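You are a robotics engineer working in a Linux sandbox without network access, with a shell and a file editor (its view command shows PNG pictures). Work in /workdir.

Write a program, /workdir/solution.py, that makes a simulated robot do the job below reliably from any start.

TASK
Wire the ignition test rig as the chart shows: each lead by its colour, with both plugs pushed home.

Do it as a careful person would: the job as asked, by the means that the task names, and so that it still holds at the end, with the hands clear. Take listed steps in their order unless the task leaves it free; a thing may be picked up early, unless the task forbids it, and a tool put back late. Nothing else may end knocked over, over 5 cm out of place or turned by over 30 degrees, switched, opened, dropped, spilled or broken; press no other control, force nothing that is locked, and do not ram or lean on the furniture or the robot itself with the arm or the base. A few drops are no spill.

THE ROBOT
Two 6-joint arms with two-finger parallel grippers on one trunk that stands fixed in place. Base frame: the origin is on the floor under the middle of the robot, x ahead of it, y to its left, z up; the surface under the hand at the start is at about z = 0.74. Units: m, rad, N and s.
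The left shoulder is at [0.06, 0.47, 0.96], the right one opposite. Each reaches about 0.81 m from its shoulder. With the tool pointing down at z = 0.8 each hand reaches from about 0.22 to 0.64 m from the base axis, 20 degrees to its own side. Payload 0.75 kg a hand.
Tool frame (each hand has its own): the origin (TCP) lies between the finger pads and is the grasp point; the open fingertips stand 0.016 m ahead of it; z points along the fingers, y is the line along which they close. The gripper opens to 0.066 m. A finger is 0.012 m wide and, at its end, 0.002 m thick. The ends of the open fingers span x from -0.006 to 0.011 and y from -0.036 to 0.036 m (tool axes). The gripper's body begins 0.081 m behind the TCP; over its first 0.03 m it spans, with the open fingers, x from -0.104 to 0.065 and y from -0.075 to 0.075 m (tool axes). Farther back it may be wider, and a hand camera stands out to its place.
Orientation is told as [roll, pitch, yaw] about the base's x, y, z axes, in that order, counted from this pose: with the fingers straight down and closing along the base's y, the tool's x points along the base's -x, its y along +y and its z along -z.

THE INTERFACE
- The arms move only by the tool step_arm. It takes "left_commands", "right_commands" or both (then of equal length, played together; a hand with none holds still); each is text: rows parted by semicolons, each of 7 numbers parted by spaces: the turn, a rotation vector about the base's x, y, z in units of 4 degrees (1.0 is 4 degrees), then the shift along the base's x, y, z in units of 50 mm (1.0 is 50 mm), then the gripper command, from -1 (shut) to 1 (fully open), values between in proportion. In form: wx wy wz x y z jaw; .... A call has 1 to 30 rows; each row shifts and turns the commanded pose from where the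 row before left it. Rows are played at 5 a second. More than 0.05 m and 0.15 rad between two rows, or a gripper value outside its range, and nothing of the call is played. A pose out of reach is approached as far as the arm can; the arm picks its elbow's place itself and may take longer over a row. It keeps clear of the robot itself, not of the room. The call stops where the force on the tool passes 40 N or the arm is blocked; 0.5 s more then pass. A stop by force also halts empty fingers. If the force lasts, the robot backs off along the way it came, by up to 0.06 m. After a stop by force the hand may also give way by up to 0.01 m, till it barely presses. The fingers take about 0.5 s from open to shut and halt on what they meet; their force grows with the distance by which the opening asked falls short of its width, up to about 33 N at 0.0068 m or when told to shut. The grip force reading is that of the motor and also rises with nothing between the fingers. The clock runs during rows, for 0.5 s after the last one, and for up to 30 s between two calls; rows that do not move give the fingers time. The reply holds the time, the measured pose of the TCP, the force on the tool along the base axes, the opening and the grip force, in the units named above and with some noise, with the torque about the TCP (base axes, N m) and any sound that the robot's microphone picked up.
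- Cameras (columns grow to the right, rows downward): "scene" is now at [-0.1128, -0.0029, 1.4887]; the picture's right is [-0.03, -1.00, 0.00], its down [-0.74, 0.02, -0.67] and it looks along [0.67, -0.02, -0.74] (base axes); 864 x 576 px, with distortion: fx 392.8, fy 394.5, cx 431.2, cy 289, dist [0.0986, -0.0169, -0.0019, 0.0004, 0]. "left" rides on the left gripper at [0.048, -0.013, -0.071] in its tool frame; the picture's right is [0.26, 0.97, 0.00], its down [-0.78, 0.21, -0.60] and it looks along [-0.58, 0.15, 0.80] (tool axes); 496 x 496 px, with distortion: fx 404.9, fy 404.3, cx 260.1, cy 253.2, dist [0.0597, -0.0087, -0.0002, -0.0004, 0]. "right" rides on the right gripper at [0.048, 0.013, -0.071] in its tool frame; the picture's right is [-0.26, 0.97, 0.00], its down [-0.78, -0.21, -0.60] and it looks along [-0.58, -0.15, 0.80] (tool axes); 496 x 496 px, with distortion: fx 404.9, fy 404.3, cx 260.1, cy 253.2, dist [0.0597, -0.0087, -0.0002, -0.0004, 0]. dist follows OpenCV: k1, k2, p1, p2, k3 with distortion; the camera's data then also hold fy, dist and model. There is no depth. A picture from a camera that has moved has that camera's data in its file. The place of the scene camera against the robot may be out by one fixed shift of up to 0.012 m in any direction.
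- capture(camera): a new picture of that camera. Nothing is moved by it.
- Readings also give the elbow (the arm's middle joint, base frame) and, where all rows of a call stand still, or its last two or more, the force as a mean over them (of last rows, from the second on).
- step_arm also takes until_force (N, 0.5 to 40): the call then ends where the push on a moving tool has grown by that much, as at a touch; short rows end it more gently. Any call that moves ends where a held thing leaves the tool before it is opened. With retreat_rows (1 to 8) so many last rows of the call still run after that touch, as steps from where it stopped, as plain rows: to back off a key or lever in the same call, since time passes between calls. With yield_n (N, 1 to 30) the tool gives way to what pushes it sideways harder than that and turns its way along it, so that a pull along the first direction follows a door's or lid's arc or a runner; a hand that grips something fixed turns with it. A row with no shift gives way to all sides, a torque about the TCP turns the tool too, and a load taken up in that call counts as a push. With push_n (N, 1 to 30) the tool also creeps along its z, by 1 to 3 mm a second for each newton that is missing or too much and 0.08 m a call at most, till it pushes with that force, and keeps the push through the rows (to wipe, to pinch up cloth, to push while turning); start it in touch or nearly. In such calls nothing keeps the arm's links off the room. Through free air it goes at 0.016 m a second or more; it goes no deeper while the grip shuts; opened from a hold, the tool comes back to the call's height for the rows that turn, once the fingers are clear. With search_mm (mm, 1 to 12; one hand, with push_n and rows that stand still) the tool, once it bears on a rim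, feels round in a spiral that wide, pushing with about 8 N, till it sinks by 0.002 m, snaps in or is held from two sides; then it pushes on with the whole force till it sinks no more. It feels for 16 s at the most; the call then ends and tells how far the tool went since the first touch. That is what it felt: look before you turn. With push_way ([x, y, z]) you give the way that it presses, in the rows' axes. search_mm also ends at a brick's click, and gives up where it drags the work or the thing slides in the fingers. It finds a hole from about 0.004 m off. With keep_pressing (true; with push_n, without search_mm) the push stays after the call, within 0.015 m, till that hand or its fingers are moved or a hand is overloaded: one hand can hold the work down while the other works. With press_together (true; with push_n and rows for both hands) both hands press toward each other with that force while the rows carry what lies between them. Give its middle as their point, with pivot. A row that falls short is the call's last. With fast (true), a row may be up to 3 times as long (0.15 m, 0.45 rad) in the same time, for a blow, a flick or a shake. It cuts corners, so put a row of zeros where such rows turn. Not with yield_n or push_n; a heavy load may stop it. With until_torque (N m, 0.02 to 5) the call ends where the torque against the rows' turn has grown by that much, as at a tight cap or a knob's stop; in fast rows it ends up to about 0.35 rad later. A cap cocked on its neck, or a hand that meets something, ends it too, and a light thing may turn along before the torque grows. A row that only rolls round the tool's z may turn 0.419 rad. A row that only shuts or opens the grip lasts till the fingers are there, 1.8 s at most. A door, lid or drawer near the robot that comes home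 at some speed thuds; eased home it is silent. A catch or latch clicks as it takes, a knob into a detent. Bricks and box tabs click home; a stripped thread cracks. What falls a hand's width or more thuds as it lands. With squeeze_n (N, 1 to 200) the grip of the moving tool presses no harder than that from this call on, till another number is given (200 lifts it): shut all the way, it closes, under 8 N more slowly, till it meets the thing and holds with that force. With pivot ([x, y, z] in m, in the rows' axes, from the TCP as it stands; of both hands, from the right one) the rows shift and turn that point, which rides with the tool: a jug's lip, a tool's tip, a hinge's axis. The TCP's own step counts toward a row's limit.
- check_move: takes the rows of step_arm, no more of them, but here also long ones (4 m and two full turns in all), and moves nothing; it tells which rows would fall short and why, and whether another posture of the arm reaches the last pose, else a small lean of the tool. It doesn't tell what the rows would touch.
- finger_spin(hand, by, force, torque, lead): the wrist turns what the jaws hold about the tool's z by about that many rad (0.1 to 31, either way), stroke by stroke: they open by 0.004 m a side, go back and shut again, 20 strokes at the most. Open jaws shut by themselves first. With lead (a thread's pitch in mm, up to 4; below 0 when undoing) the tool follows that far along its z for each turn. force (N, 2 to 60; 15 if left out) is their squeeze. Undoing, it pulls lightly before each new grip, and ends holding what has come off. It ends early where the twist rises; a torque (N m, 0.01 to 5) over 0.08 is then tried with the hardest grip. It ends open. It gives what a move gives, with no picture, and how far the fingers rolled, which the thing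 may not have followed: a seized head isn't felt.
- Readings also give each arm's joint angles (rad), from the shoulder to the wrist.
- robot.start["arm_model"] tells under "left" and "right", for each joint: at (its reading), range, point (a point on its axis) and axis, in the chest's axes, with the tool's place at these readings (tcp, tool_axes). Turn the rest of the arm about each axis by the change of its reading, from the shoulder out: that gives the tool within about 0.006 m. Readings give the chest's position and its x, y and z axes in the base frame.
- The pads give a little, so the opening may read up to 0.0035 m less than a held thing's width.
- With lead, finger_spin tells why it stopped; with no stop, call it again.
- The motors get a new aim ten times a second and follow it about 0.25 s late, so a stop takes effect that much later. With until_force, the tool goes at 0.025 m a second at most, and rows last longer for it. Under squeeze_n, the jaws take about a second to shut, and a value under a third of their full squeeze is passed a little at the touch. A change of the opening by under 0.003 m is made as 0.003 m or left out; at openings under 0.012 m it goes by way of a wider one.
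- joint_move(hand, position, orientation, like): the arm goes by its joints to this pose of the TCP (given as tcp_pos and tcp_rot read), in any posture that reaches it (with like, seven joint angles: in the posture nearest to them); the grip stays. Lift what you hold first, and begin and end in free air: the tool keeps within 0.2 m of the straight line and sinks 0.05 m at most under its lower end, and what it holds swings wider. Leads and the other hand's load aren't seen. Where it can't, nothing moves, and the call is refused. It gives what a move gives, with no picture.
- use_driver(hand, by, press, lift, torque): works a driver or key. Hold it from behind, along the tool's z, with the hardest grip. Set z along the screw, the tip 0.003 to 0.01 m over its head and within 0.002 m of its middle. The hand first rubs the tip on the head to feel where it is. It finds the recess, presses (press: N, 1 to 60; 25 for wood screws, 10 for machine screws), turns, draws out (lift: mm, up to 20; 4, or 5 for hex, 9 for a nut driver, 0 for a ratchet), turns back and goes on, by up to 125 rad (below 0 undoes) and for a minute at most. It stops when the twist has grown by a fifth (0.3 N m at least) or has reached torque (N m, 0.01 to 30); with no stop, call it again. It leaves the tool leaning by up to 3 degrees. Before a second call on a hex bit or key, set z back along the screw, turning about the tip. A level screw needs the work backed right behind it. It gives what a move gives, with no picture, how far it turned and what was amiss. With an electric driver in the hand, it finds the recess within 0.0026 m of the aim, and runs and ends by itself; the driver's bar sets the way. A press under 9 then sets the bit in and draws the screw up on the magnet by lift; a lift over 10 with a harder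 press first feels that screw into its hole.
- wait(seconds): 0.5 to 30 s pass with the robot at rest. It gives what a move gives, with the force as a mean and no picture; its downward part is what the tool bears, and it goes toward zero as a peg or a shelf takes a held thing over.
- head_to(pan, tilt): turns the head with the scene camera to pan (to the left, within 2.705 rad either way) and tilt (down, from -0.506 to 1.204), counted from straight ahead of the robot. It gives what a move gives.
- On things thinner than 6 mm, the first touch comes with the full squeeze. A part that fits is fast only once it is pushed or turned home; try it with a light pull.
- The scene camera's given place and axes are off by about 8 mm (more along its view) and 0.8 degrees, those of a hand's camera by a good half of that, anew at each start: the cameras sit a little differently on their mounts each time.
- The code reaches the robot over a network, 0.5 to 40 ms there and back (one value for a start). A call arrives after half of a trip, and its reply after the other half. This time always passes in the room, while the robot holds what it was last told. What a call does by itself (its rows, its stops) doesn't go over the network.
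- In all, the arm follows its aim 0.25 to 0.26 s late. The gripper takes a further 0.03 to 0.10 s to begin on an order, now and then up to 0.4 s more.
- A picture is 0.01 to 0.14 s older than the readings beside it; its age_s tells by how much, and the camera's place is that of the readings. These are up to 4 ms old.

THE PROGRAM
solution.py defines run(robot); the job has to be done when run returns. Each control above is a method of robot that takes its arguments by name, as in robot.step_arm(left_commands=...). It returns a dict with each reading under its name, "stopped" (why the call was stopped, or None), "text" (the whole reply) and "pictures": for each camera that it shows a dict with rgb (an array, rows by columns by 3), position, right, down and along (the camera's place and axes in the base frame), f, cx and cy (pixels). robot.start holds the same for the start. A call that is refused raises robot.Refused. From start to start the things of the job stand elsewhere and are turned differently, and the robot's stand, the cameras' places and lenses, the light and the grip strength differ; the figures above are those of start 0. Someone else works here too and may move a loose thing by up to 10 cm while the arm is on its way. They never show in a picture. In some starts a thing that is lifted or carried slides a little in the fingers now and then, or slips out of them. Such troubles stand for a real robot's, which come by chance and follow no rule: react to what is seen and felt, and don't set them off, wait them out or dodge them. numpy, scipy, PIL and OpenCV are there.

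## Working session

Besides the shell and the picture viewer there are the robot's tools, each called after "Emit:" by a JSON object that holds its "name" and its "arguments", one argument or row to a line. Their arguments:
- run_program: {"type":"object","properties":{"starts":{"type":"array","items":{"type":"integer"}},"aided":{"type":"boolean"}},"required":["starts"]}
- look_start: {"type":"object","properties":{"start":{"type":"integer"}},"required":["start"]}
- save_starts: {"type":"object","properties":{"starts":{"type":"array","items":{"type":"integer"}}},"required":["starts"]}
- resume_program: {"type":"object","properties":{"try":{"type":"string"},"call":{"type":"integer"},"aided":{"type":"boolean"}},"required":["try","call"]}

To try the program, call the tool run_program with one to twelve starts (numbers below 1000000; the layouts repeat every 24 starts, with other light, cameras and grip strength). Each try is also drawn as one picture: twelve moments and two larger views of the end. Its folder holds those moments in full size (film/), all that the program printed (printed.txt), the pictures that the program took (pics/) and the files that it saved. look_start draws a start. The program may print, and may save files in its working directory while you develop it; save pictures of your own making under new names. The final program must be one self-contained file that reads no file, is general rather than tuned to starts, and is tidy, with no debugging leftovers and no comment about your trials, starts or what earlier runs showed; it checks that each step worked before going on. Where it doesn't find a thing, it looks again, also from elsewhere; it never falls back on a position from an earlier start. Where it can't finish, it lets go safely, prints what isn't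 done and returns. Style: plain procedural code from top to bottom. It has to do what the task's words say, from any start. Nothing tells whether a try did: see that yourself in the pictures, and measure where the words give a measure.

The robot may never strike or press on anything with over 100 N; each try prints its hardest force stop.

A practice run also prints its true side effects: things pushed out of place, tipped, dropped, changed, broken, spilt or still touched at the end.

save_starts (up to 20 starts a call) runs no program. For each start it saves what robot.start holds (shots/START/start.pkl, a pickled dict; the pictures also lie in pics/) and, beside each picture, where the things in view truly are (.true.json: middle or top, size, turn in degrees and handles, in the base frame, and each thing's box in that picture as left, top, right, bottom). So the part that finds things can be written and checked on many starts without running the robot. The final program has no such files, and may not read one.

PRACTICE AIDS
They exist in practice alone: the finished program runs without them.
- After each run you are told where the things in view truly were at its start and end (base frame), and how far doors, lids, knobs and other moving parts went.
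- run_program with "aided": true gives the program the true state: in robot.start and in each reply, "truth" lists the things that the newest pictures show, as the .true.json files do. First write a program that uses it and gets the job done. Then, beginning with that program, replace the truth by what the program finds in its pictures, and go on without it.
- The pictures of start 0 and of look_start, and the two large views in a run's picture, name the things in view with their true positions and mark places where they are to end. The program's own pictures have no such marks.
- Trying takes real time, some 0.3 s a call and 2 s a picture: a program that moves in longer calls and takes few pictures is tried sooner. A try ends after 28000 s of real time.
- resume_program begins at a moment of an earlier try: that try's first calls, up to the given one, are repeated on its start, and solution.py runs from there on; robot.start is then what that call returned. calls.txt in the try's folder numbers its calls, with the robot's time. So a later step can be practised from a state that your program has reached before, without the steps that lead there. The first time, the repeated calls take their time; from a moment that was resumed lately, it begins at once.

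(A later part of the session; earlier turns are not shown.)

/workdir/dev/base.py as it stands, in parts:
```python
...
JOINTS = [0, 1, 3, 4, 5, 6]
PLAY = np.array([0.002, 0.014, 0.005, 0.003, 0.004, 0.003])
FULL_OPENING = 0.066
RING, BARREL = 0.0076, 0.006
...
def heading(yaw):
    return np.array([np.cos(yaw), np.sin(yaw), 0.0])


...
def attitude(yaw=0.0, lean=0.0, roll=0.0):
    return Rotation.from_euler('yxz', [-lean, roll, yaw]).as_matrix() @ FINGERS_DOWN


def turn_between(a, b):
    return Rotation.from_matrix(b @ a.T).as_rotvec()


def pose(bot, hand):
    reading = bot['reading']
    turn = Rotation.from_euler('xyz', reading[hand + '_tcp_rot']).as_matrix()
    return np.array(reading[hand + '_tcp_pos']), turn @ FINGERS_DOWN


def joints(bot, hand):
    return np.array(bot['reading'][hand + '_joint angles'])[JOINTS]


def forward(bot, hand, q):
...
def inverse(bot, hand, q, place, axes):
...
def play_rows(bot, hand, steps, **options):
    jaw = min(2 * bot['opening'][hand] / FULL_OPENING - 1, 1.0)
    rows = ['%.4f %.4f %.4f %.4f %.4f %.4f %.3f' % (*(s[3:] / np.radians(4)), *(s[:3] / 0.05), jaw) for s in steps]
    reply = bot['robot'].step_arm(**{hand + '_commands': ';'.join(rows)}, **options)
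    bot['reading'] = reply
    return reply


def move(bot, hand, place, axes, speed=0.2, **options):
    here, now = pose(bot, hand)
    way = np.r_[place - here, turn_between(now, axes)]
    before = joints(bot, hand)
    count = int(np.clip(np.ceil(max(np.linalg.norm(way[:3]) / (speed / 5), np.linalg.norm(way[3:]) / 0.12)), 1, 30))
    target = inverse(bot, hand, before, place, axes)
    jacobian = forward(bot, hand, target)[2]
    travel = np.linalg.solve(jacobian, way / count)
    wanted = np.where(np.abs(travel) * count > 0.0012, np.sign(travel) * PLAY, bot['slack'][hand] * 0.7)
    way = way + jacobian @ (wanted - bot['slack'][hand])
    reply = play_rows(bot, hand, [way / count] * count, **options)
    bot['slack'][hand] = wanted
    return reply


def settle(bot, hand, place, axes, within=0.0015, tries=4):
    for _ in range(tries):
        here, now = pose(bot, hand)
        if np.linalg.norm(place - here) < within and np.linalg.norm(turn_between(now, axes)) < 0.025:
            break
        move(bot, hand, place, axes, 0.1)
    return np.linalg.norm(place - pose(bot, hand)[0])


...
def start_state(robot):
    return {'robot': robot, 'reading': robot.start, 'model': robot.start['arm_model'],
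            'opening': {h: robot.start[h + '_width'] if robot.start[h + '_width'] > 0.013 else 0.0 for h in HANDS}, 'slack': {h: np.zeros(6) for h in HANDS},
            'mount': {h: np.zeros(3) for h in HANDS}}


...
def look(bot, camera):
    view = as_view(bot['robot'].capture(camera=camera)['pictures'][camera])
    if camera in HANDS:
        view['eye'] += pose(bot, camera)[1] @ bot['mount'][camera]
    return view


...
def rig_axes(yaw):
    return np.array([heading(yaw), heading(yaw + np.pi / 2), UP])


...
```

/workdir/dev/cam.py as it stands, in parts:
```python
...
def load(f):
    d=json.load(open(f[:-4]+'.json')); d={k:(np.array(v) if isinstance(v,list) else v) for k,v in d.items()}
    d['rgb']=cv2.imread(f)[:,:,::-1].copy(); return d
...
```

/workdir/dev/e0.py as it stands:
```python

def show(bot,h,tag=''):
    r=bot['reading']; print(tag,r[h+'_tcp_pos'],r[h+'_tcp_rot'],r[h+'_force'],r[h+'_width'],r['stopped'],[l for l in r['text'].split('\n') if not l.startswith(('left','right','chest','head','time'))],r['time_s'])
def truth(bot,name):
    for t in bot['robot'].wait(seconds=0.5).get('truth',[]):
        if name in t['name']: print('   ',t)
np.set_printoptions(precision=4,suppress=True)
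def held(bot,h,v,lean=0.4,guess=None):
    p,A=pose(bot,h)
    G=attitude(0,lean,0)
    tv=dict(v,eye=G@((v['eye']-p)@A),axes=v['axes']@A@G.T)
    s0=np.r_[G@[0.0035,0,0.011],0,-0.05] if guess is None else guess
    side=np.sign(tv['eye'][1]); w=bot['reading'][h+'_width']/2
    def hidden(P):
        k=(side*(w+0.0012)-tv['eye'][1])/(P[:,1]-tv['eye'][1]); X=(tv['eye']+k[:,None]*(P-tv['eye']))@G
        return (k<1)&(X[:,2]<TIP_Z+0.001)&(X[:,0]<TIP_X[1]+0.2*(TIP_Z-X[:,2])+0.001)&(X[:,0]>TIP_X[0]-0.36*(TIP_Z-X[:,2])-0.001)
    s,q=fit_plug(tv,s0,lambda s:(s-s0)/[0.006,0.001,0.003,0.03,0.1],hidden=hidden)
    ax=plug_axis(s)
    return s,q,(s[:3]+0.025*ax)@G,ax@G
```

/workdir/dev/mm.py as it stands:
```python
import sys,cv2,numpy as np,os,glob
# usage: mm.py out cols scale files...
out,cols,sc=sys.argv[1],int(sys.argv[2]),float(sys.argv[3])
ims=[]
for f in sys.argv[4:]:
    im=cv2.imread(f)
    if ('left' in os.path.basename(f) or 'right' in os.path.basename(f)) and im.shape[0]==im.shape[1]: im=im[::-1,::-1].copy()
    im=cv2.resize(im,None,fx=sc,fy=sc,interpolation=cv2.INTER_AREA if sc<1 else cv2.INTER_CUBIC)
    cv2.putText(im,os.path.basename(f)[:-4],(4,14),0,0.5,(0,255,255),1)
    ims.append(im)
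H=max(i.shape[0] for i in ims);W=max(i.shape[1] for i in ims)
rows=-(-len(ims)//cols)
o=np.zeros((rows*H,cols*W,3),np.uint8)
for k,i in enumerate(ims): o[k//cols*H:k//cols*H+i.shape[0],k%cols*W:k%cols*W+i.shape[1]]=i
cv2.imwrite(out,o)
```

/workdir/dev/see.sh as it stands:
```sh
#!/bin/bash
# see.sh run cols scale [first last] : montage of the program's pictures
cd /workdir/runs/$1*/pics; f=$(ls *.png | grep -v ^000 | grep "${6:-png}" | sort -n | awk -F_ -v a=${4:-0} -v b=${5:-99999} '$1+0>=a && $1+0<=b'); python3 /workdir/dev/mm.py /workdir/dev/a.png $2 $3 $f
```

```bash
cd /workdir && grep -v "0.746\]" runs/014_start0/printed.txt | cut -c1-200; dev/see.sh 014 3 1 0 9999 left
```

```text
near [-12.1088   0.6543   0.    ] [0.4724, 0.0937, 0.778] [-0.11, -0.398, 0.171] [-4.5, 4.0, 2.9] 0.0103 None [] 54.2
near [-6.7236  0.2064 -1.4   ] [0.4778, 0.0939, 0.7766] [-0.112, -0.393, 0.161] [-3.8, 3.6, -1.3] 0.0103 None [] 57.9
near [-2.5299 -0.0978  0.9   ] [0.482, 0.0941, 0.7789] [-0.103, -0.4, 0.166] [-5.1, 5.9, -0.1] 0.0103 None [] 61.5
    {'name': 'blue bullet plug', 'centre': [0.483, 0.078, 0.768], 'size': [0.012, 0.012, 0.05], 'yaw': -90.0, 'tilt': 91, 'foot_top_z': [0.761, 0.776]}
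push 0 [-0.0634  0.3098  2.5   ] [0.4844, 0.0948, 0.7805] [-0.102, -0.409, 0.164] [-5.7, 3.5, 1.0] 0.0103 None [] 63.5
push 1 [-0.012  -0.0993  2.5   ] [0.4845, 0.0944, 0.7805] [-0.099, -0.408, 0.159] [-11.4, 7.4, 2.0] 0.0103 None [] 64.4
push 2 [ 0.0275 -0.6077  2.3   ] [0.4846, 0.0939, 0.7803] [-0.098, -0.41, 0.157] [-12.8, 6.7, 2.7] 0.0103 None [] 65.3
push 3 [ 0.1901 -0.9294  2.    ] [0.4848, 0.0936, 0.78] [-0.096, -0.415, 0.153] [-17.8, 10.0, 3.8] 0.0103 None [] 66.2
    {'name': 'blue bullet plug', 'centre': [0.485, 0.078, 0.77], 'size': [0.012, 0.012, 0.05], 'yaw': -90.0, 'tilt': 92, 'foot_top_z': [0.762, 0.777]}
push 4 [ 0.1662 -1.128   1.6   ] [0.4848, 0.0934, 0.7796] [-0.094, -0.415, 0.15] [-19.8, 8.2, 5.0] 0.0103 None [] 68.1
push 5 [ 0.3527 -1.2512  1.1   ] [0.485, 0.0933, 0.7791] [-0.089, -0.422, 0.141] [-20.3, 7.5, 5.0] 0.0103 None [] 69.0
push 6 [ 1.6744 -2.8207  1.4   ] [0.4865, 0.0919, 0.7794] [-0.089, -0.433, 0.128] [-21.5, 4.6, 4.2] 0.0099 None [] 70.0
push 7 [ 1.7617 -2.932   1.2   ] [0.4866, 0.0918, 0.7792] [-0.084, -0.435, 0.115] [-27.2, 10.3, 6.5] 0.0099 None [] 70.9
    {'name': 'blue bullet plug', 'centre': [0.485, 0.076, 0.769], 'size': [0.012, 0.012, 0.05], 'yaw': -91.0, 'tilt': 93, 'foot_top_z': [0.76, 0.778]}
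push 8 [ 1.9363 -3.1545  0.9   ] [0.4868, 0.0916, 0.7789] [-0.082, -0.437, 0.115] [-31.5, 9.7, 6.5] 0.0099 None [] 72.9
push 9 [ 2.4207 -3.3136 -0.9   ] [0.4873, 0.0915, 0.7771] [-0.073, -0.443, 0.099] [-30.8, 7.8, 5.5] 0.0099 None [] 73.8
push 10 [ 3.1277 -3.2981 -1.3   ] [0.488, 0.0916, 0.7767] [-0.075, -0.448, 0.099] [-28.1, 2.4, 3.1] 0.0099 None [] 74.7
push 11 [ 2.8503 -2.2574 -1.2   ] [0.4876, 0.0926, 0.7768] [-0.066, -0.454, 0.086] [-3.1, 4.4, 0.8] 0.0099 stopped in row 2 (left hand): the arm was blocked; the commanded pose is now the measured one
    {'name': 'blue bullet plug', 'centre': [0.485, 0.076, 0.767], 'size': [0.012, 0.012, 0.05], 'yaw': -90.0, 'tilt': 98, 'foot_top_z': [0.755, 0.778]}
push 12 [ 3.0488 -2.2814 -1.2   ] [0.4878, 0.0926, 0.7768] [-0.068, -0.452, 0.091] [-2.5, -0.8, 0.4] 0.0099 None ['stops so far: 1'] 77.8
push 13 [ 3.1481 -2.2934 -1.1   ] [0.4879, 0.0926, 0.7769] [-0.061, -0.456, 0.077] [-5.5, 1.7, -0.6] 0.0099 None ['stops so far: 1'] 78.7
push 14 [ 3.2593 -2.206  -1.2   ] [0.488, 0.0927, 0.7768] [-0.058, -0.458, 0.069] [-6.5, -1.5, -0.2] 0.0099 None ['stops so far: 1'] 79.6
push 15 [ 3.3586 -2.218  -1.3   ] [0.4881, 0.0927, 0.7767] [-0.054, -0.459, 0.065] [-5.1, -4.7, -0.4] 0.0099 None ['stops so far: 1'] 80.5
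    {'name': 'blue bullet plug', 'centre': [0.485, 0.076, 0.767], 'size': [0.012, 0.012, 0.05], 'yaw': -91.0, 'tilt': 98, 'foot_top_z': [0.755, 0.778]}
push 16 [ 3.4819 -2.0314 -1.6   ] [0.4882, 0.0929, 0.7764] [-0.047, -0.466, 0.051] [-5.5, -7.0, -1.6] 0.0099 None ['stops so far: 1'] 82.5
push 17 [ 3.4938 -1.9321 -1.6   ] [0.4882, 0.093, 0.7764] [-0.043, -0.466, 0.042] [-9.3, -3.7, -1.8] 0.0099 None ['stops so far: 1'] 83.4
push 18 [ 3.6051 -1.8448 -1.7   ] [0.4883, 0.0931, 0.7763] [-0.037, -0.467, 0.03] [-13.3, -2.9, -3.6] 0.0099 None ['stops so far: 1'] 84.3
push 19 [ 3.7163 -1.7575 -1.8   ] [0.4884, 0.0932, 0.7762] [-0.031, -0.468, 0.019] [-15.2, -3.6, -3.8] 0.0099 None ['stops so far: 1'] 85.3
    {'name': 'blue bullet plug', 'centre': [0.485, 0.077, 0.767], 'size': [0.012, 0.012, 0.05], 'yaw': -93.0, 'tilt': 99, 'foot_top_z': [0.755, 0.778]}
push 20 [ 3.9149 -1.7815 -2.    ] [0.4886, 0.0932, 0.776] [-0.03, -0.473, 0.016] [-15.0, -6.4, -3.5] 0.0099 None ['stops so far: 1'] 87.2
push 21 [ 3.9269 -1.6822 -2.2   ] [0.4886, 0.0933, 0.7758] [-0.017, -0.473, -0.007] [-23.0, 1.9, -5.0] 0.0099 None ['stops so far: 1'] 88.2
```

View /workdir/dev/a.png

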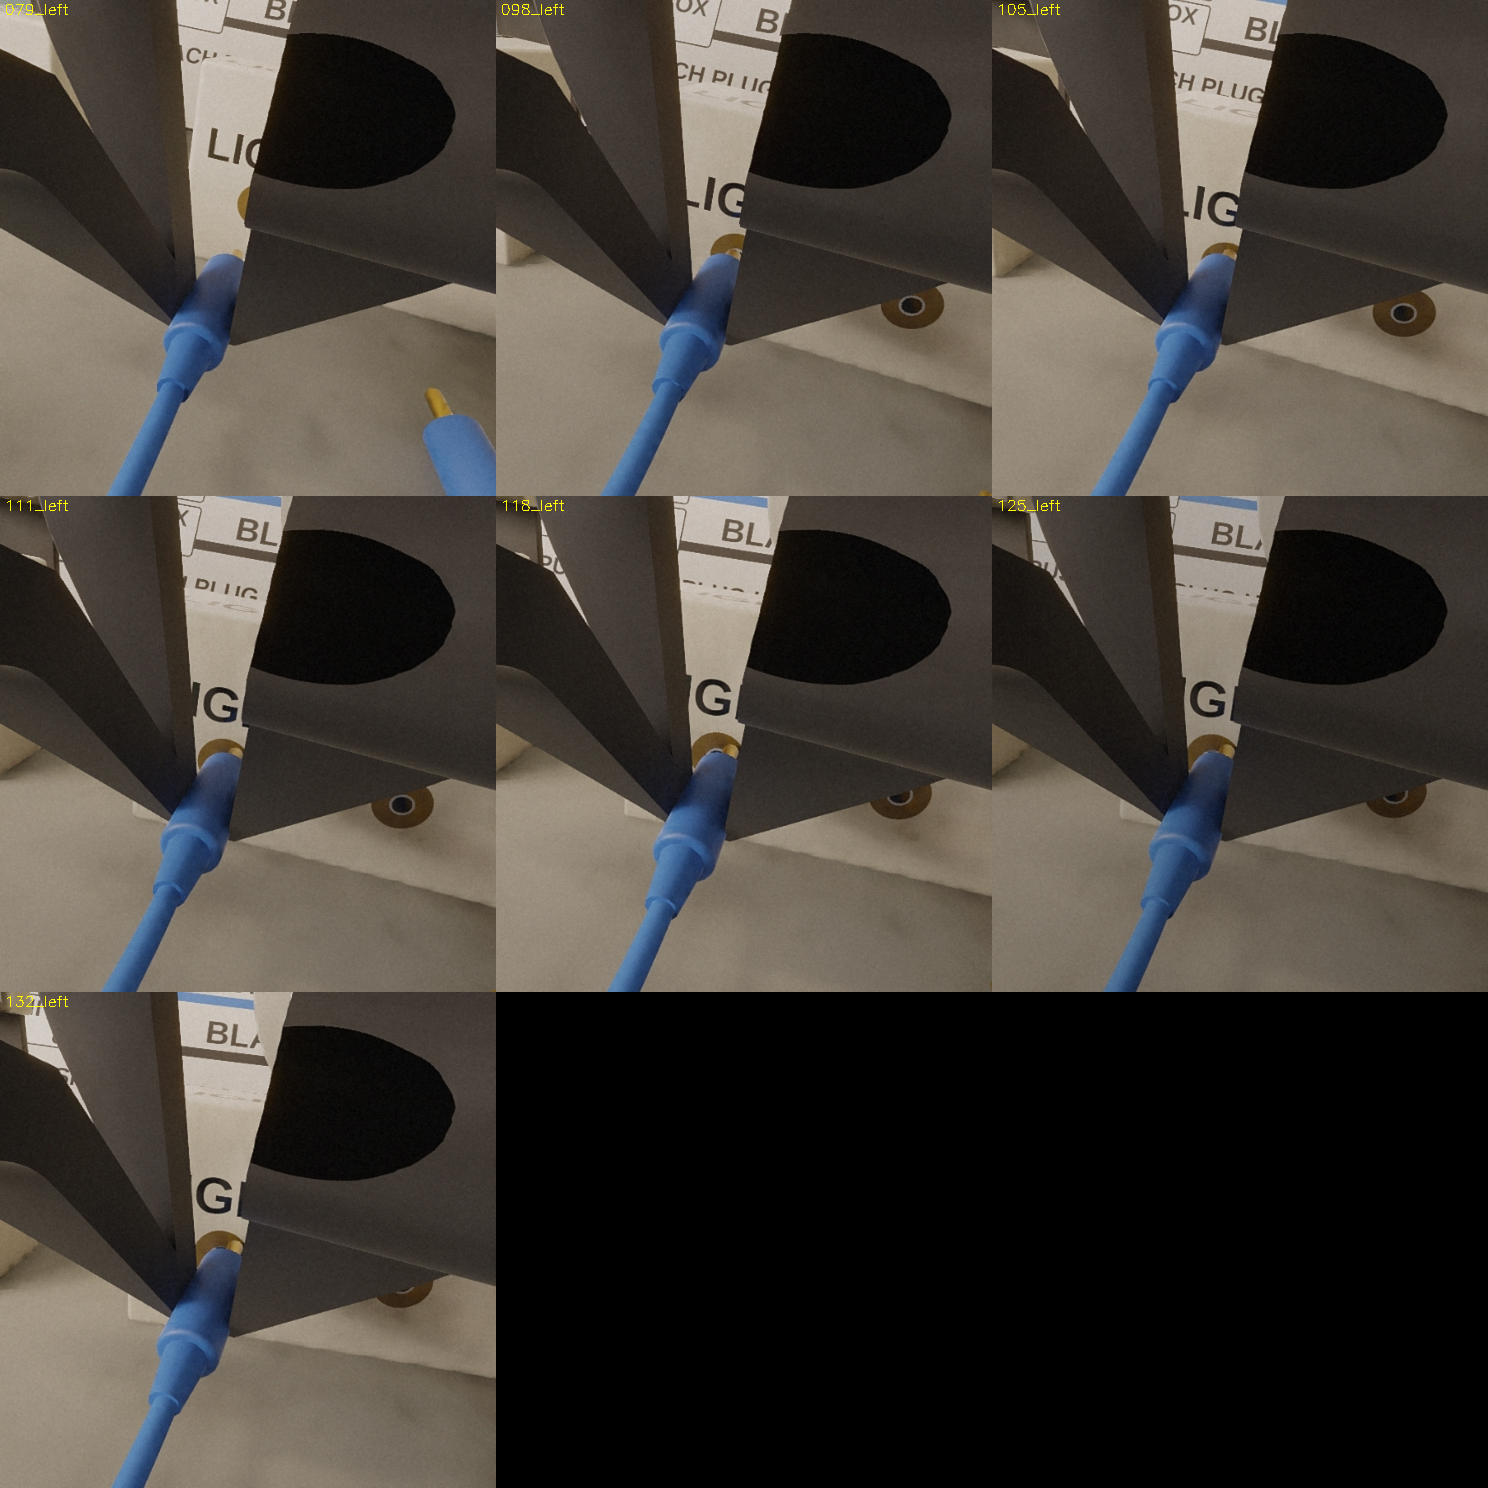

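```bash
cd /workdir && cat > dev/t11.py <<'EOF'
import pickle,numpy as np,sys
sys.path.insert(0,'/workdir/dev')
from base import *
np.set_printoptions(precision=2,suppress=True,linewidth=200)
L=pickle.load(open('runs/014_start0/log.pkl','rb'))
S=pickle.load(open('shots/0/start.pkl','rb'))
bot={'model':S['arm_model'],'reading':S}
for seg in (L[:11],L[12:]):
    c0,(p0,A0),q0=seg[0][0],seg[0][1],seg[0][2]
    q0=inverse(bot,'left',q0,p0,A0)
    E=[];T=[]
    for c,(p,A),q,F,J in seg:
        d=c-c0
        qc=inverse(bot,'left',q0,p0+d[:3],Rotation.from_rotvec(d[3:]).as_matrix()@A0)
        q=inverse(bot,'left',q0,p,A)
        E.append(qc-q);T.append(J.T@F); print((qc-q)*1000,J.T@F,(q-q0)*1000)
    E=np.array(E);T=np.array(T)
    print('K',[round(-np.polyfit(E[:,j],T[:,j],1)[0],1) for j in range(6)])
print(J.T@np.r_[heading(0.12),0,0,0]); print(J)
EOF
python3 dev/t11.py
```

```text
[0. 0. 0. 0. 0. 0.] [0.63 0.61 1.96 0.48 1.02 0.05] [0. 0. 0. 0. 0. 0.]
[-10.2    1.3   -0.37 -14.15  -5.53   6.46] [1.08 1.25 3.99 0.91 2.11 0.11] [ 0.19  1.7  -3.98  2.71  3.55 -6.97]
[-21.57   2.54  -2.44 -22.68  -8.18   4.72] [1.84 0.98 3.98 1.12 2.14 0.17] [ 1.32  3.2  -5.65 -0.33  3.73 -5.7 ]
[-33.71   3.56  -5.7  -26.11  -9.23   0.18] [2.29 1.29 5.55 1.54 2.95 0.27] [ 2.91  4.36 -5.33 -8.52  1.89 -1.75]
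[-44.83   3.7   -6.54 -37.6  -13.32   1.8 ] [3.74 0.85 5.41 1.73 2.97 0.24] [ 3.29  5.96 -7.11 -8.55  3.02 -4.16]
[-57.71   3.75 -10.42 -37.17 -13.87  -1.98] [4.29 0.69 5.21 1.89 2.7  0.24] [  5.31   7.27  -5.8  -20.25   0.74  -1.53]
[-69.99   3.03 -12.18 -35.34  -7.98  -1.95] [6.01 1.02 5.1  2.22 2.35 0.21] [  6.65   8.94  -6.75 -33.05  -7.61  -3.1 ]
[-82.11   2.25 -11.92 -45.32 -11.32   7.19] [5.75 0.82 6.83 2.44 3.34 0.32] [  6.8    9.41  -6.54 -34.68  -8.9  -13.44]
[-95.19  -0.12  -9.39 -52.66 -17.77   1.93] [7.69 1.3  7.71 2.97 3.53 0.29] [  7.85  11.41  -8.84 -38.79  -6.99  -9.6 ]
[-108.75   -5.73   -7.86  -53.23  -20.04    4.63] [8.11 1.85 7.68 3.08 3.46 0.28] [  9.19  16.44 -10.28 -49.44  -9.14 -14.05]
[-120.84   -8.42  -10.5   -55.19  -16.81   -5.22] [9.43 2.16 6.4  3.22 2.3  0.28] [  8.96  16.83  -7.62 -57.49 -15.4   -7.52]
K [np.float64(73.8), np.float64(100.5), np.float64(281.9), np.float64(50.9), np.float64(101.5), np.float64(1.3)]
[0. 0. 0. 0. 0. 0.] [ 1.24 -0.05  0.23  0.42 -0.03  0.1 ] [0. 0. 0. 0. 0. 0.]
[-12.55  -3.66   1.05  -4.59  -1.52   4.63] [1.43 1.06 1.74 0.7  0.44 0.07] [ 0.97 -0.08  0.85 -5.91 -0.46 -7.15]
[-24.18  -6.78   0.92 -12.2   -1.4    6.73] [ 3.11  0.77  1.27  0.82  0.19 -0.02] [  0.99  -0.36   2.4   -8.74  -2.59 -11.84]
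[-36.41 -11.14   3.57 -20.26  -5.87   5.5 ] [ 3.8   0.37  0.26  1.   -0.38  0.13] [  1.63   0.87   0.5  -10.86   0.11 -13.47]
[-49.56 -13.86  -0.14 -17.64  -3.53   3.02] [ 4.99  0.75  0.09  1.19 -0.81  0.09] [  3.17   0.62   4.48 -23.41  -3.89 -14.1 ]
[-60.78 -16.5   -0.99 -27.62  -4.56   8.1 ] [ 5.04  1.58  1.7   1.49 -0.15  0.15] [  2.92   0.45   4.72 -22.82  -3.95 -22.79]
[-72.22 -19.29  -2.17 -35.45  -5.71  13.91] [6.27 3.25 3.45 2.03 0.29 0.13] [  2.96   0.8    4.6  -24.14  -3.76 -32.41]
[-83.75 -22.    -3.67 -42.66  -7.19  18.21] [7.27 3.52 3.8  2.36 0.29 0.15] [  3.13   1.31   4.17 -25.81  -3.01 -40.79]
[-95.95 -23.77  -9.23 -42.19  -3.6    7.95] [ 8.33  3.07  3.06  2.41 -0.13  0.15] [  4.05   1.19   7.05 -34.86  -7.07 -34.91]
[-107.65  -26.97  -10.17  -50.02   -7.31   23.28] [8.06 5.74 7.26 2.84 1.58 0.01] [  4.46   2.51   4.94 -35.21  -3.67 -54.99]
K [np.float64(70.1), np.float64(177.9), np.float64(411.0), np.float64(48.1), np.float64(82.9), np.float64(0.9)]
[-0.42 -0.11 -0.2  -0.11 -0.04  0.  ]
[[-0.38 -0.12 -0.24 -0.11 -0.06  0.  ]
 [-0.43  0.14  0.26 -0.05  0.19  0.  ]
 [-0.   -0.57 -0.31 -0.05 -0.04  0.  ]
 [ 0.    0.74  0.74 -0.55  0.83 -0.46]
 [ 0.    0.67  0.67  0.61  0.36  0.02]
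 [-1.    0.    0.    0.57  0.42  0.89]]
```

```bash
cd /workdir && python3 - <<'EOF'
s=open('dev/base.py').read()
a=s.index('def move(bot'); b=s.index('def settle(')
s=s[:a]+'''def move(bot, hand, place, axes, speed=0.2, **options):
    here, now = pose(bot, hand)
    way = np.r_[place - here, turn_between(now, axes)]
    count = int(np.clip(np.ceil(max(np.linalg.norm(way[:3]) / (speed / 5), np.linalg.norm(way[3:]) / 0.12)), 1, 30))
    before = inverse(bot, hand, joints(bot, hand), here, now)
    target = inverse(bot, hand, before, place, axes)
    jacobian = forward(bot, hand, target)[2]
    travel = np.linalg.solve(jacobian, way)
    wanted = np.clip(bot['slack'][hand] + PLAY * travel / GATE, -PLAY, PLAY)
    way = way + jacobian @ (wanted - bot['slack'][hand])
    reply = play_rows(bot, hand, [way / count] * count, **options)
    reached = inverse(bot, hand, target, *pose(bot, hand))
    bot['slack'][hand] = np.clip(wanted + target - reached, -PLAY, PLAY)
    return reply


'''+s[b:]
s=s.replace("FULL_OPENING = 0.066","GATE = 0.001\nFULL_OPENING = 0.066",1)
open('dev/base.py','w').write(s)
EOF
cat > dev/e9.py <<'EOF'
def run(robot):
    global PLAY,GATE
    bot=start_state(robot)
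    for h,s in (('left',1),('right',-1)):
        move(bot,h,np.array([0.3,0.45*s,1.0]),attitude())
    h='left';s=1
    for C,roll in ((np.array([0.46,0.08,0.87]),-0.2),(np.array([0.46,0.33,0.87]),0)):
        A=attitude(0,0.4,roll); ax=rig_axes(0)
        for play,gate,gain in (([2,14,5,3,4,3],0.001,1.0),([2,14,5,3,4,3],0.001,0.6),([2,14,4,2,2,2],0.002,0.7),([1,13,3,0.1,0.1,0.1],0.001,0.7)):
            PLAY=np.array(play)/1000;GATE=gate
            E=[]
            for rep in range(2):
                move(bot,h,C-0.035*ax[0],A); move(bot,h,C-0.025*ax[0],A)
                for i in range(12):
                    p,B=pose(bot,h); off=ax@(p-C)
                    tgt=p+0.002*ax[0]-gain*(off[1]*ax[1]+off[2]*ax[2])
                    move(bot,h,tgt,Rotation.from_rotvec(0.3*turn_between(B,A)).as_matrix()@B)
                    o=ax@(pose(bot,h)[0]-C)
                    if i>=2: E.append([o[0]-off[0]-0.002,o[1],o[2]])
            E=np.array(E)*1000
            print(C[1],play,gate,gain,'mean',E.mean(0),'sd',E.std(0),'max',np.abs(E).max(0))
EOF
cat dev/base.py dev/e0.py dev/e9.py > solution.py
```

```text
(no output)
```

Emit:
{"name": "run_program", "arguments": {
  "starts": [5]
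}}

```text
start 5: the program ran to its end; ended at 171 s after 226 calls; force stops 0; side effects: none; picture: runs/015_start5/film.png
truly, at the start (base frame, m): green test lead middle [0.308, 0.117, 0.743]; green bullet plug middle [0.393, 0.154, 0.746], turned -89.0 degrees; green bullet plug middle [0.395, 0.084, 0.746], turned -89.0 degrees; yellow test lead middle [0.311, 0.258, 0.743]; yellow bullet plug middle [0.386, 0.314, 0.746], turned -76.0 degrees; yellow bullet plug middle [0.403, 0.246, 0.746], turned -76.0 degrees; red test lead middle [0.298, -0.316, 0.743]; red bullet plug middle [0.357, -0.233, 0.746], turned -55.0 degrees; red bullet plug middle [0.397, -0.291, 0.746], turned -55.0 degrees; blue test lead middle [0.334, -0.01, 0.743]; blue bullet plug middle [0.424, 0.012, 0.746], turned -98.0 degrees; blue bullet plug middle [0.414, -0.057, 0.746], turned -98.0 degrees; black test lead middle [0.351, -0.168, 0.743]; black bullet plug middle [0.432, -0.122, 0.746], turned -83.0 degrees; black bullet plug middle [0.441, -0.192, 0.746], turned -83.0 degrees
truly, at the end (base frame, m): green test lead middle [0.308, 0.117, 0.743]; green bullet plug middle [0.393, 0.154, 0.746], turned -89.0 degrees; green bullet plug middle [0.395, 0.084, 0.746], turned -89.0 degrees; yellow test lead middle [0.311, 0.258, 0.743]; yellow bullet plug middle [0.386, 0.314, 0.746], turned -76.0 degrees; yellow bullet plug middle [0.403, 0.246, 0.746], turned -76.0 degrees; red test lead middle [0.298, -0.316, 0.743]; red bullet plug middle [0.357, -0.233, 0.746], turned -55.0 degrees; red bullet plug middle [0.397, -0.291, 0.746], turned -55.0 degrees; blue test lead middle [0.334, -0.01, 0.743]; blue bullet plug middle [0.424, 0.012, 0.746],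 turned -98.0 degrees; blue bullet plug middle [0.414, -0.057, 0.746], turned -98.0 degrees; black test lead middle [0.351, -0.168, 0.743]; black bullet plug middle [0.432, -0.122, 0.746], turned -83.0 degrees; black bullet plug middle [0.441, -0.192, 0.746], turned -83.0 degrees; wiring chart middle [0.744, 0.111, 0.873], turned -92.0 degrees
0.08 [2, 14, 5, 3, 4, 3] 0.001 1.0 mean [ 0.69   0.035 -0.485] sd [0.7197 0.9483 1.7867] max [1.7 1.7 5.5]
0.08 [2, 14, 5, 3, 4, 3] 0.001 0.6 mean [ 0.665 -0.44  -0.425] sd [0.5588 0.7526 0.3254] max [1.9 1.7 0.9]
0.08 [2, 14, 4, 2, 2, 2] 0.002 0.7 mean [ 0.82   0.035 -1.01 ] sd [0.806  0.7485 0.7822] max [2.3 1.6 2.5]
0.08 [1, 13, 3, 0.1, 0.1, 0.1] 0.001 0.7 mean [ 0.785 -0.245 -0.915] sd [0.5397 0.8738 1.338 ] max [1.8 1.6 3.7]
0.33 [2, 14, 5, 3, 4, 3] 0.001 1.0 mean [ 1.25  0.04 -0.48] sd [0.9682 0.7038 1.0424] max [3.1 2.3 1.9]
0.33 [2, 14, 5, 3, 4, 3] 0.001 0.6 mean [ 0.59   0.295 -1.18 ] sd [0.923  0.393  0.7339] max [2.6 1.  2.2]
0.33 [2, 14, 4, 2, 2, 2] 0.002 0.7 mean [ 0.68   0.145 -1.625] sd [0.5653 0.5757 0.7348] max [1.8 1.3 2.8]
0.33 [1, 13, 3, 0.1, 0.1, 0.1] 0.001 0.7 mean [ 0.47   0.095 -0.92 ] sd [0.6181 0.5599 1.0998] max [1.7 1.5 2.5]
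```

```bash
cd /workdir && cat > dev/e9.py <<'EOF'
def run(robot):
    bot=start_state(robot)
    for h,s in (('left',1),('right',-1)):
        move(bot,h,np.array([0.3,0.45*s,1.0]),attitude())
    h='left';s=1
    global PLAY
    PLAY=np.array([1,12,4.5,1,1,1])/1000
    for C,roll in ((np.array([0.46,0.08,0.87]),-0.2),(np.array([0.46,0.33,0.87]),0)):
        A=attitude(0,0.4,roll); ax=rig_axes(0)
        for step,gain,rows,still in ((0.002,0.5,1,0),(0.002,0.8,1,0),(0.002,0.5,3,0),(0.001,0.5,1,0),(0.003,0.7,2,0)):
            E=[]
            for rep in range(2):
                move(bot,h,C-0.035*ax[0],A); move(bot,h,C-0.025*ax[0],A)
                for i in range(12):
                    p,B=pose(bot,h); off=ax@(p-C)
                    d=np.r_[step*ax[0]-gain*(off[1]*ax[1]+off[2]*ax[2]),0,0,0]
                    play_rows(bot,h,[d/rows]*rows)
                    o=ax@(pose(bot,h)[0]-C)
                    if i>=2: E.append([o[0]-off[0]-step,o[1],o[2]])
            E=np.array(E)*1000
            print(C[1],step,gain,rows,'mean',E.mean(0),'sd',E.std(0),'max',np.abs(E).max(0))
EOF
cat dev/base.py dev/e0.py dev/e9.py > solution.py
```

```text
(no output)
```

Emit:
{"name": "resume_program", "arguments": {
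  "try": "runs/015_start5",
  "call": 1
}}

```text
start 5: the program ran to its end; ended at 238 s after 282 calls; force stops 0; side effects: none; picture: runs/016_start5/film.png
truly, at the start (base frame, m): green test lead middle [0.308, 0.117, 0.743]; green bullet plug middle [0.393, 0.154, 0.746], turned -89.0 degrees; green bullet plug middle [0.395, 0.084, 0.746], turned -89.0 degrees; yellow test lead middle [0.311, 0.258, 0.743]; yellow bullet plug middle [0.386, 0.314, 0.746], turned -76.0 degrees; yellow bullet plug middle [0.403, 0.246, 0.746], turned -76.0 degrees; red test lead middle [0.298, -0.316, 0.743]; red bullet plug middle [0.357, -0.233, 0.746], turned -55.0 degrees; red bullet plug middle [0.397, -0.291, 0.746], turned -55.0 degrees; blue test lead middle [0.334, -0.01, 0.743]; blue bullet plug middle [0.424, 0.012, 0.746], turned -98.0 degrees; blue bullet plug middle [0.414, -0.057, 0.746], turned -98.0 degrees; black test lead middle [0.351, -0.168, 0.743]; black bullet plug middle [0.432, -0.122, 0.746], turned -83.0 degrees; black bullet plug middle [0.441, -0.192, 0.746], turned -83.0 degrees
truly, at the end (base frame, m): green test lead middle [0.308, 0.117, 0.743]; green bullet plug middle [0.393, 0.154, 0.746], turned -89.0 degrees; green bullet plug middle [0.395, 0.084, 0.746], turned -89.0 degrees; yellow test lead middle [0.311, 0.258, 0.743]; yellow bullet plug middle [0.386, 0.314, 0.746], turned -76.0 degrees; yellow bullet plug middle [0.403, 0.246, 0.746], turned -76.0 degrees; red test lead middle [0.298, -0.316, 0.743]; red bullet plug middle [0.357, -0.233, 0.746], turned -55.0 degrees; red bullet plug middle [0.397, -0.291, 0.746], turned -55.0 degrees; blue test lead middle [0.334, -0.01, 0.743]; blue bullet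 plug middle [0.424, 0.012, 0.746], turned -98.0 degrees; blue bullet plug middle [0.414, -0.057, 0.746], turned -98.0 degrees; black test lead middle [0.351, -0.168, 0.743]; black bullet plug middle [0.432, -0.122, 0.746], turned -83.0 degrees; black bullet plug middle [0.441, -0.192, 0.746], turned -83.0 degrees; wiring chart middle [0.744, 0.111, 0.873], turned -92.0 degrees
0.08 0.002 0.5 1 mean [-0.02  -0.1   -0.135] sd [0.4445 0.4461 0.2971] max [1.1 0.8 0.6]
0.08 0.002 0.8 1 mean [ 0.015 -0.09   0.035] sd [0.5534 0.4763 0.3609] max [1.1 1.3 0.8]
0.08 0.002 0.5 3 mean [ 0.145 -0.005 -0.115] sd [0.55   0.3106 0.3525] max [1.5 0.7 0.7]
0.08 0.001 0.5 1 mean [-0.07  -0.04  -0.085] sd [0.31   0.5238 0.3454] max [0.6 1.2 0.9]
0.08 0.003 0.7 2 mean [ 0.065 -0.115 -0.05 ] sd [0.3351 0.4258 0.4843] max [0.7 0.7 1.1]
0.33 0.002 0.5 1 mean [-0.005  0.02  -0.005] sd [0.3154 0.3945 0.3968] max [0.6 0.9 1. ]
0.33 0.002 0.8 1 mean [-0.06  -0.02  -0.025] sd [0.4283 0.3027 0.4614] max [0.9 0.6 1. ]
0.33 0.002 0.5 3 mean [ 0.1  -0.02 -0.06] sd [0.3317 0.46   0.4769] max [0.8 1.  1.1]
0.33 0.001 0.5 1 mean [-0.025 -0.105 -0.015] sd [0.1728 0.3383 0.3167] max [0.3 0.7 0.7]
0.33 0.003 0.7 2 mean [ 0.03  -0.04  -0.035] sd [0.4605 0.5314 0.5642] max [1.1 1.4 1.4]
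```

```bash
cd /workdir && python3 - <<'EOF'
s=open('dev/base.py').read()
a=s.index('def move(bot'); b=s.index('def settle(')
s=s[:a]+'''def move(bot, hand, place, axes, speed=0.2, **options):
    here, now = pose(bot, hand)
    way = np.r_[place - here, turn_between(now, axes)]
    count = int(np.clip(np.ceil(max(np.linalg.norm(way[:3]) / (speed / 5), np.linalg.norm(way[3:]) / 0.12)), 1, 30))
    jacobian = forward(bot, hand, inverse(bot, hand, joints(bot, hand), place, axes))[2]
    travel = np.linalg.solve(jacobian, way)
    wanted = np.where(np.abs(travel) > 0.0012, np.sign(travel) * PLAY, bot['slack'][hand] * 0.7)
    way = way + jacobian @ (wanted - bot['slack'][hand])
    bot['slack'][hand] = wanted
    return play_rows(bot, hand, [way / count] * count, **options)


'''+s[b:]
s=s.replace("GATE = 0.001\n","STIFFNESS = np.array([73.0, 140.0, 300.0, 50.0, 95.0, 5.0])\n",1)
s=s.replace("PLAY = np.array([0.002, 0.014, 0.005, 0.003, 0.004, 0.003])","PLAY = np.array([0.001, 0.012, 0.0045, 0.001, 0.001, 0.001])")
open('dev/base.py','w').write(s)
EOF
cat > dev/e10.py <<'EOF'
def run(robot):
    bot=start_state(robot); h='left'
    r=robot.wait(seconds=0.5); bot['reading']=r
    A=attitude(0.12,0.4,-0.1); ax=rig_axes(0.12)
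    C=np.array([0.4845,0.0948,0.7772])
    settle(bot,h,C-0.022*ax[0],A); move(bot,h,C-0.012*ax[0],A)
    tip=np.array([0.0035,0,0.011])+0.025*(ax[0]@A)
    def where():
        p,B=pose(bot,h); return ax@(p+B@tip-C-A@tip)
    virt=where()[0]; short=0
    for i in range(40):
        p,B=pose(bot,h); J=forward(bot,h,joints(bot,h))[2]
        off=where()
        comp=J@((J.T@np.r_[ax[0],np.cross(B@tip,ax[0])])/STIFFNESS)
        new=max(virt-off[0]-0.001,0)
        s=0.002 if off[0]<-0.005 else 0.001
        if new>0.010: break
        step=np.r_[(s-(new-short))*ax[0]-0.5*(off[1]*ax[1]+off[2]*ax[2]),0,0,0]+comp*2000*(new-short)
        short=new; virt+=s
        play_rows(bot,h,[step])
        show(bot,h,'push %d %s F %.1f'%(i,where()*1000,short*2000))
        if i%4==3: look(bot,h); truth(bot,'blue bullet')
EOF
cat dev/base.py dev/e0.py dev/e10.py > solution.py
```

```text
(no output)
```

Emit:
{"name": "resume_program", "arguments": {
  "try": "runs/009_start0",
  "call": 65,
  "aided": true
}}

```text
start 0: the program ran to its end; ended at 78 s after 43 calls; force stops 0; side effects: rig blue lead a is still touched; picture: runs/017_start0/film.png
truly, at the start (base frame, m): green test lead middle [0.317, 0.142, 0.743]; green bullet plug middle [0.39, 0.201, 0.746], turned -74.0 degrees; green bullet plug middle [0.409, 0.133, 0.746], turned -74.0 degrees; yellow test lead middle [0.284, 0.265, 0.743]; yellow bullet plug middle [0.36, 0.32, 0.746], turned -76.0 degrees; yellow bullet plug middle [0.376, 0.252, 0.746], turned -76.0 degrees; red test lead middle [0.319, -0.268, 0.743]; red bullet plug middle [0.4, -0.205, 0.746], turned -72.0 degrees; red bullet plug middle [0.422, -0.272, 0.746], turned -72.0 degrees; blue test lead middle [0.35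, 0.032, 0.743]; blue bullet plug middle [0.424, 0.089, 0.746], turned -74.0 degrees; blue bullet plug middle [0.443, 0.021, 0.746], turned -74.0 degrees; black test lead middle [0.299, -0.087, 0.743]; black bullet plug middle [0.382, -0.046, 0.746], turned -86.0 degrees; black bullet plug middle [0.387, -0.116, 0.746], turned -86.0 degrees
truly, at the end (base frame, m): green test lead middle [0.317, 0.142, 0.743]; green bullet plug middle [0.39, 0.201, 0.746], turned -74.0 degrees; green bullet plug middle [0.409, 0.133, 0.746], turned -74.0 degrees; yellow test lead middle [0.284, 0.265, 0.743]; yellow bullet plug middle [0.36, 0.32, 0.746], turned -76.0 degrees; yellow bullet plug middle [0.376, 0.252, 0.746], turned -76.0 degrees; red test lead middle [0.319, -0.268, 0.743]; red bullet plug middle [0.4, -0.205, 0.746], turned -72.0 degrees; red bullet plug middle [0.422, -0.272, 0.746], turned -72.0 degrees; blue test lead middle [0.39, 0.06, 0.752]; blue bullet plug middle [0.493, 0.079, 0.766], turned -92.0 degrees; blue bullet plug middle [0.456, 0.01, 0.746], turned -94.0 degrees; black test lead middle [0.299, -0.087, 0.743]; black bullet plug middle [0.382, -0.046, 0.746], turned -86.0 degrees; black bullet plug middle [0.387, -0.116, 0.746], turned -86.0 degrees; wiring chart middle [0.776, 0.085, 0.873], turned -88.0 degrees
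8, -0.396, 0.159] [-9.4, 3.4, -0.5] 0.0099 None [] 66.8
push 15 [ 3.5058 -1.1621  0.1918] F 7.7 [0.4881, 0.0944, 0.7774] [-0.103, -0.398, 0.145] [-9.2, 1.0, -2.4] 0.0099 None [] 67.5
    {'name': 'blue bullet plug', 'centre': [0.489, 0.079, 0.766], 'size': [0.012, 0.012, 0.05], 'yaw': -91.0, 'tilt': 90, 'foot_top_z': [0.759, 0.773]}
    {'name': 'blue bullet plug', 'centre': [0.454, 0.012, 0.746], 'size': [0.012, 0.012, 0.05], 'yaw': -91.0, 'tilt': 90, 'foot_top_z': [0.738, 0.753]}
push 16 [ 5.5401 -1.0967  0.106 ] F 8.8 [0.4901, 0.0948, 0.7773] [-0.11, -0.398, 0.147] [-7.3, -1.8, -2.4] 0.0099 None [] 69.3
push 17 [ 5.8678 -1.0429  0.1622] F 6.8 [0.4904, 0.0948, 0.7773] [-0.112, -0.4, 0.152] [-3.2, -5.1, -1.0] 0.0099 None [] 70.0
push 18 [ 6.1415 -1.298   0.3644] F 8.1 [0.4907, 0.0946, 0.7775] [-0.113, -0.4, 0.152] [-5.6, -3.6, -1.4] 0.0099 None [] 70.7
push 19 [ 6.4459 -1.4592  0.284 ] F 9.6 [0.491, 0.0947, 0.7774] [-0.11, -0.401, 0.141] [-8.5, -3.2, -1.8] 0.0099 None [] 71.4
    {'name': 'blue bullet plug', 'centre': [0.491, 0.079, 0.766], 'size': [0.012, 0.012, 0.05], 'yaw': -92.0, 'tilt': 90, 'foot_top_z': [0.759, 0.774]}
    {'name': 'blue bullet plug', 'centre': [0.455, 0.011, 0.746], 'size': [0.012, 0.012, 0.05], 'yaw': -93.0, 'tilt': 90, 'foot_top_z': [0.738, 0.753]}
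push 20 [ 6.7591 -1.3437  0.084 ] F 11.0 [0.4913, 0.0948, 0.7772] [-0.11, -0.401, 0.143] [-11.1, -2.3, -1.9] 0.0099 None [] 73.2
push 21 [ 6.9607 -1.5556  0.0319] F 12.3 [0.4915, 0.0947, 0.7771] [-0.108, -0.403, 0.138] [-16.6, 2.8, -1.7] 0.0099 None [] 73.9
push 22 [ 7.0569 -1.5991  0.0299] F 13.9 [0.4916, 0.0947, 0.7771] [-0.107, -0.403, 0.136] [-20.0, 4.7, -1.0] 0.0099 None [] 74.6
push 23 [ 7.6264 -1.8315  0.0186] F 15.7 [0.4922, 0.0945, 0.7771] [-0.114, -0.402, 0.143] [-17.5, 0.0, -2.0] 0.0099 None [] 75.3
    {'name': 'blue bullet plug', 'centre': [0.492, 0.079, 0.766], 'size': [0.012, 0.012, 0.05], 'yaw': -92.0, 'tilt': 89, 'foot_top_z': [0.759, 0.774]}
    {'name': 'blue bullet plug', 'centre': [0.456, 0.01, 0.746], 'size': [0.012, 0.012, 0.05], 'yaw': -94.0, 'tilt': 90, 'foot_top_z': [0.738, 0.753]}
push 24 [ 7.9085 -1.9047 -0.1117] F 16.6 [0.4925, 0.0945, 0.777] [-0.112, -0.401, 0.14] [-17.2, -2.5, -2.3] 0.0099 None [] 77.1
push 25 [ 8.4319 -1.927   0.0446] F 18.0 [0.493, 0.0945, 0.7771] [-0.114, -0.403, 0.143] [-18.7, -1.9, -2.4] 0.0099 None [] 77.8
push 26 [ 8.5276 -1.9912 -0.0554] F 19.0 [0.4931, 0.0945, 0.777] [-0.114, -0.403, 0.141] [-22.8, 1.0, -1.4] 0.0099 None [] 78.5
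```

```bash
cd /workdir && grep -v "0.746\]" runs/017_start0/printed.txt | cut -c1-200; dev/see.sh 017 3 1 0 9999 left
```

```text
push 0 [-10.7729  -0.3835   0.2762] F 0.0 [0.4739, 0.0932, 0.7776] [-0.11, -0.393, 0.161] [-7.5, 8.6, 3.4] 0.0103 None [] 53.6
push 1 [-4.5524  3.7611  0.7762] F 1.4 [0.4796, 0.0978, 0.7781] [-0.11, -0.393, 0.171] [-7.8, 7.4, 4.1] 0.0103 None [] 54.3
push 2 [-5.7873 -0.7681 -0.7957] F 0.0 [0.4789, 0.0932, 0.7765] [-0.111, -0.394, 0.17] [-7.7, 7.8, 2.4] 0.0103 None [] 55.0
push 3 [-5.6171 -1.0328 -0.602 ] F 0.0 [0.4791, 0.093, 0.7767] [-0.108, -0.394, 0.166] [-5.2, 6.1, 2.6] 0.0103 None [] 55.7
    {'name': 'blue bullet plug', 'centre': [0.48, 0.077, 0.766], 'size': [0.012, 0.012, 0.05], 'yaw': -90.0, 'tilt': 91, 'foot_top_z': [0.759, 0.773]}
push 4 [-1.4244  2.0132 -0.202 ] F 1.1 [0.4829, 0.0965, 0.7771] [-0.108, -0.394, 0.167] [-5.2, 5.8, 1.9] 0.0103 None [] 57.5
push 5 [-1.7637 -0.2405  0.0583] F 0.0 [0.4828, 0.0943, 0.7773] [-0.112, -0.396, 0.167] [-6.5, 7.9, 1.6] 0.0103 None [] 58.2
push 6 [-1.5257 -0.7728  0.3583] F 0.0 [0.4831, 0.0938, 0.7776] [-0.112, -0.396, 0.167] [-7.0, 8.7, 2.4] 0.0103 None [] 58.9
push 7 [ 0.6538 -0.256   0.5583] F 0.9 [0.4852, 0.0946, 0.7778] [-0.112, -0.396, 0.166] [-6.1, 7.2, 2.5] 0.0103 None [] 59.6
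    {'name': 'blue bullet plug', 'centre': [0.486, 0.079, 0.767], 'size': [0.012, 0.012, 0.05], 'yaw': -90.0, 'tilt': 91, 'foot_top_z': [0.76, 0.774]}
push 8 [ 0.7807 -0.9168 -0.1374] F 0.0 [0.4854, 0.094, 0.7771] [-0.114, -0.396, 0.166] [-8.0, 8.6, 1.7] 0.0103 None [] 61.3
push 9 [ 0.8918 -0.7883 -0.4417] F 0.3 [0.4855, 0.0941, 0.7768] [-0.112, -0.396, 0.166] [-9.4, 9.2, 1.9] 0.0103 None [] 62.0
push 10 [ 1.6579 -1.088  -0.3677] F 2.1 [0.4863, 0.094, 0.7769] [-0.112, -0.395, 0.162] [-7.9, 5.5, 1.8] 0.0103 None [] 62.9
push 11 [ 1.7492 -1.0224 -0.4936] F 2.5 [0.4864, 0.094, 0.7768] [-0.112, -0.394, 0.165] [-5.0, 2.5, 0.9] 0.0103 None [] 63.6
    {'name': 'blue bullet plug', 'centre': [0.487, 0.078, 0.766], 'size': [0.012, 0.012, 0.05], 'yaw': -90.0, 'tilt': 90, 'foot_top_z': [0.759, 0.773]}
push 12 [ 2.1931 -0.9492 -0.2501] F 4.3 [0.4868, 0.0943, 0.777] [-0.108, -0.396, 0.155] [-12.4, 6.7, -0.3] 0.0103 None [] 65.3
push 13 [ 2.9602 -1.1815  0.1198] F 5.5 [0.4876, 0.0942, 0.7774] [-0.106, -0.395, 0.152] [-11.5, 6.5, -1.0] 0.0099 None [] 66.0
push 14 [ 3.0558 -1.2507  0.1499] F 5.9 [0.4877, 0.094, 0.7774] [-0.108, -0.396, 0.159] [-9.4, 3.4, -0.5] 0.0099 None [] 66.8
push 15 [ 3.5058 -1.1621  0.1918] F 7.7 [0.4881, 0.0944, 0.7774] [-0.103, -0.398, 0.145] [-9.2, 1.0, -2.4] 0.0099 None [] 67.5
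    {'name': 'blue bullet plug', 'centre': [0.489, 0.079, 0.766], 'size': [0.012, 0.012, 0.05], 'yaw': -91.0, 'tilt': 90, 'foot_top_z': [0.759, 0.773]}
push 16 [ 5.5401 -1.0967  0.106 ] F 8.8 [0.4901, 0.0948, 0.7773] [-0.11, -0.398, 0.147] [-7.3, -1.8, -2.4] 0.0099 None [] 69.3
push 17 [ 5.8678 -1.0429  0.1622] F 6.8 [0.4904, 0.0948, 0.7773] [-0.112, -0.4, 0.152] [-3.2, -5.1, -1.0] 0.0099 None [] 70.0
push 18 [ 6.1415 -1.298   0.3644] F 8.1 [0.4907, 0.0946, 0.7775] [-0.113, -0.4, 0.152] [-5.6, -3.6, -1.4] 0.0099 None [] 70.7
push 19 [ 6.4459 -1.4592  0.284 ] F 9.6 [0.491, 0.0947, 0.7774] [-0.11, -0.401, 0.141] [-8.5, -3.2, -1.8] 0.0099 None [] 71.4
    {'name': 'blue bullet plug', 'centre': [0.491, 0.079, 0.766], 'size': [0.012, 0.012, 0.05], 'yaw': -92.0, 'tilt': 90, 'foot_top_z': [0.759, 0.774]}
push 20 [ 6.7591 -1.3437  0.084 ] F 11.0 [0.4913, 0.0948, 0.7772] [-0.11, -0.401, 0.143] [-11.1, -2.3, -1.9] 0.0099 None [] 73.2
push 21 [ 6.9607 -1.5556  0.0319] F 12.3 [0.4915, 0.0947, 0.7771] [-0.108, -0.403, 0.138] [-16.6, 2.8, -1.7] 0.0099 None [] 73.9
push 22 [ 7.0569 -1.5991  0.0299] F 13.9 [0.4916, 0.0947, 0.7771] [-0.107, -0.403, 0.136] [-20.0, 4.7, -1.0] 0.0099 None [] 74.6
push 23 [ 7.6264 -1.8315  0.0186] F 15.7 [0.4922, 0.0945, 0.7771] [-0.114, -0.402, 0.143] [-17.5, 0.0, -2.0] 0.0099 None [] 75.3
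    {'name': 'blue bullet plug', 'centre': [0.492, 0.079, 0.766], 'size': [0.012, 0.012, 0.05], 'yaw': -92.0, 'tilt': 89, 'foot_top_z': [0.759, 0.774]}
push 24 [ 7.9085 -1.9047 -0.1117] F 16.6 [0.4925, 0.0945, 0.777] [-0.112, -0.401, 0.14] [-17.2, -2.5, -2.3] 0.0099 None [] 77.1
push 25 [ 8.4319 -1.927   0.0446] F 18.0 [0.493, 0.0945, 0.7771] [-0.114, -0.403, 0.143] [-18.7, -1.9, -2.4] 0.0099 None [] 77.8
push 26 [ 8.5276 -1.9912 -0.0554] F 19.0 [0.4931, 0.0945, 0.777] [-0.114, -0.403, 0.141] [-22.8, 1.0, -1.4] 0.0099 None [] 78.5
```

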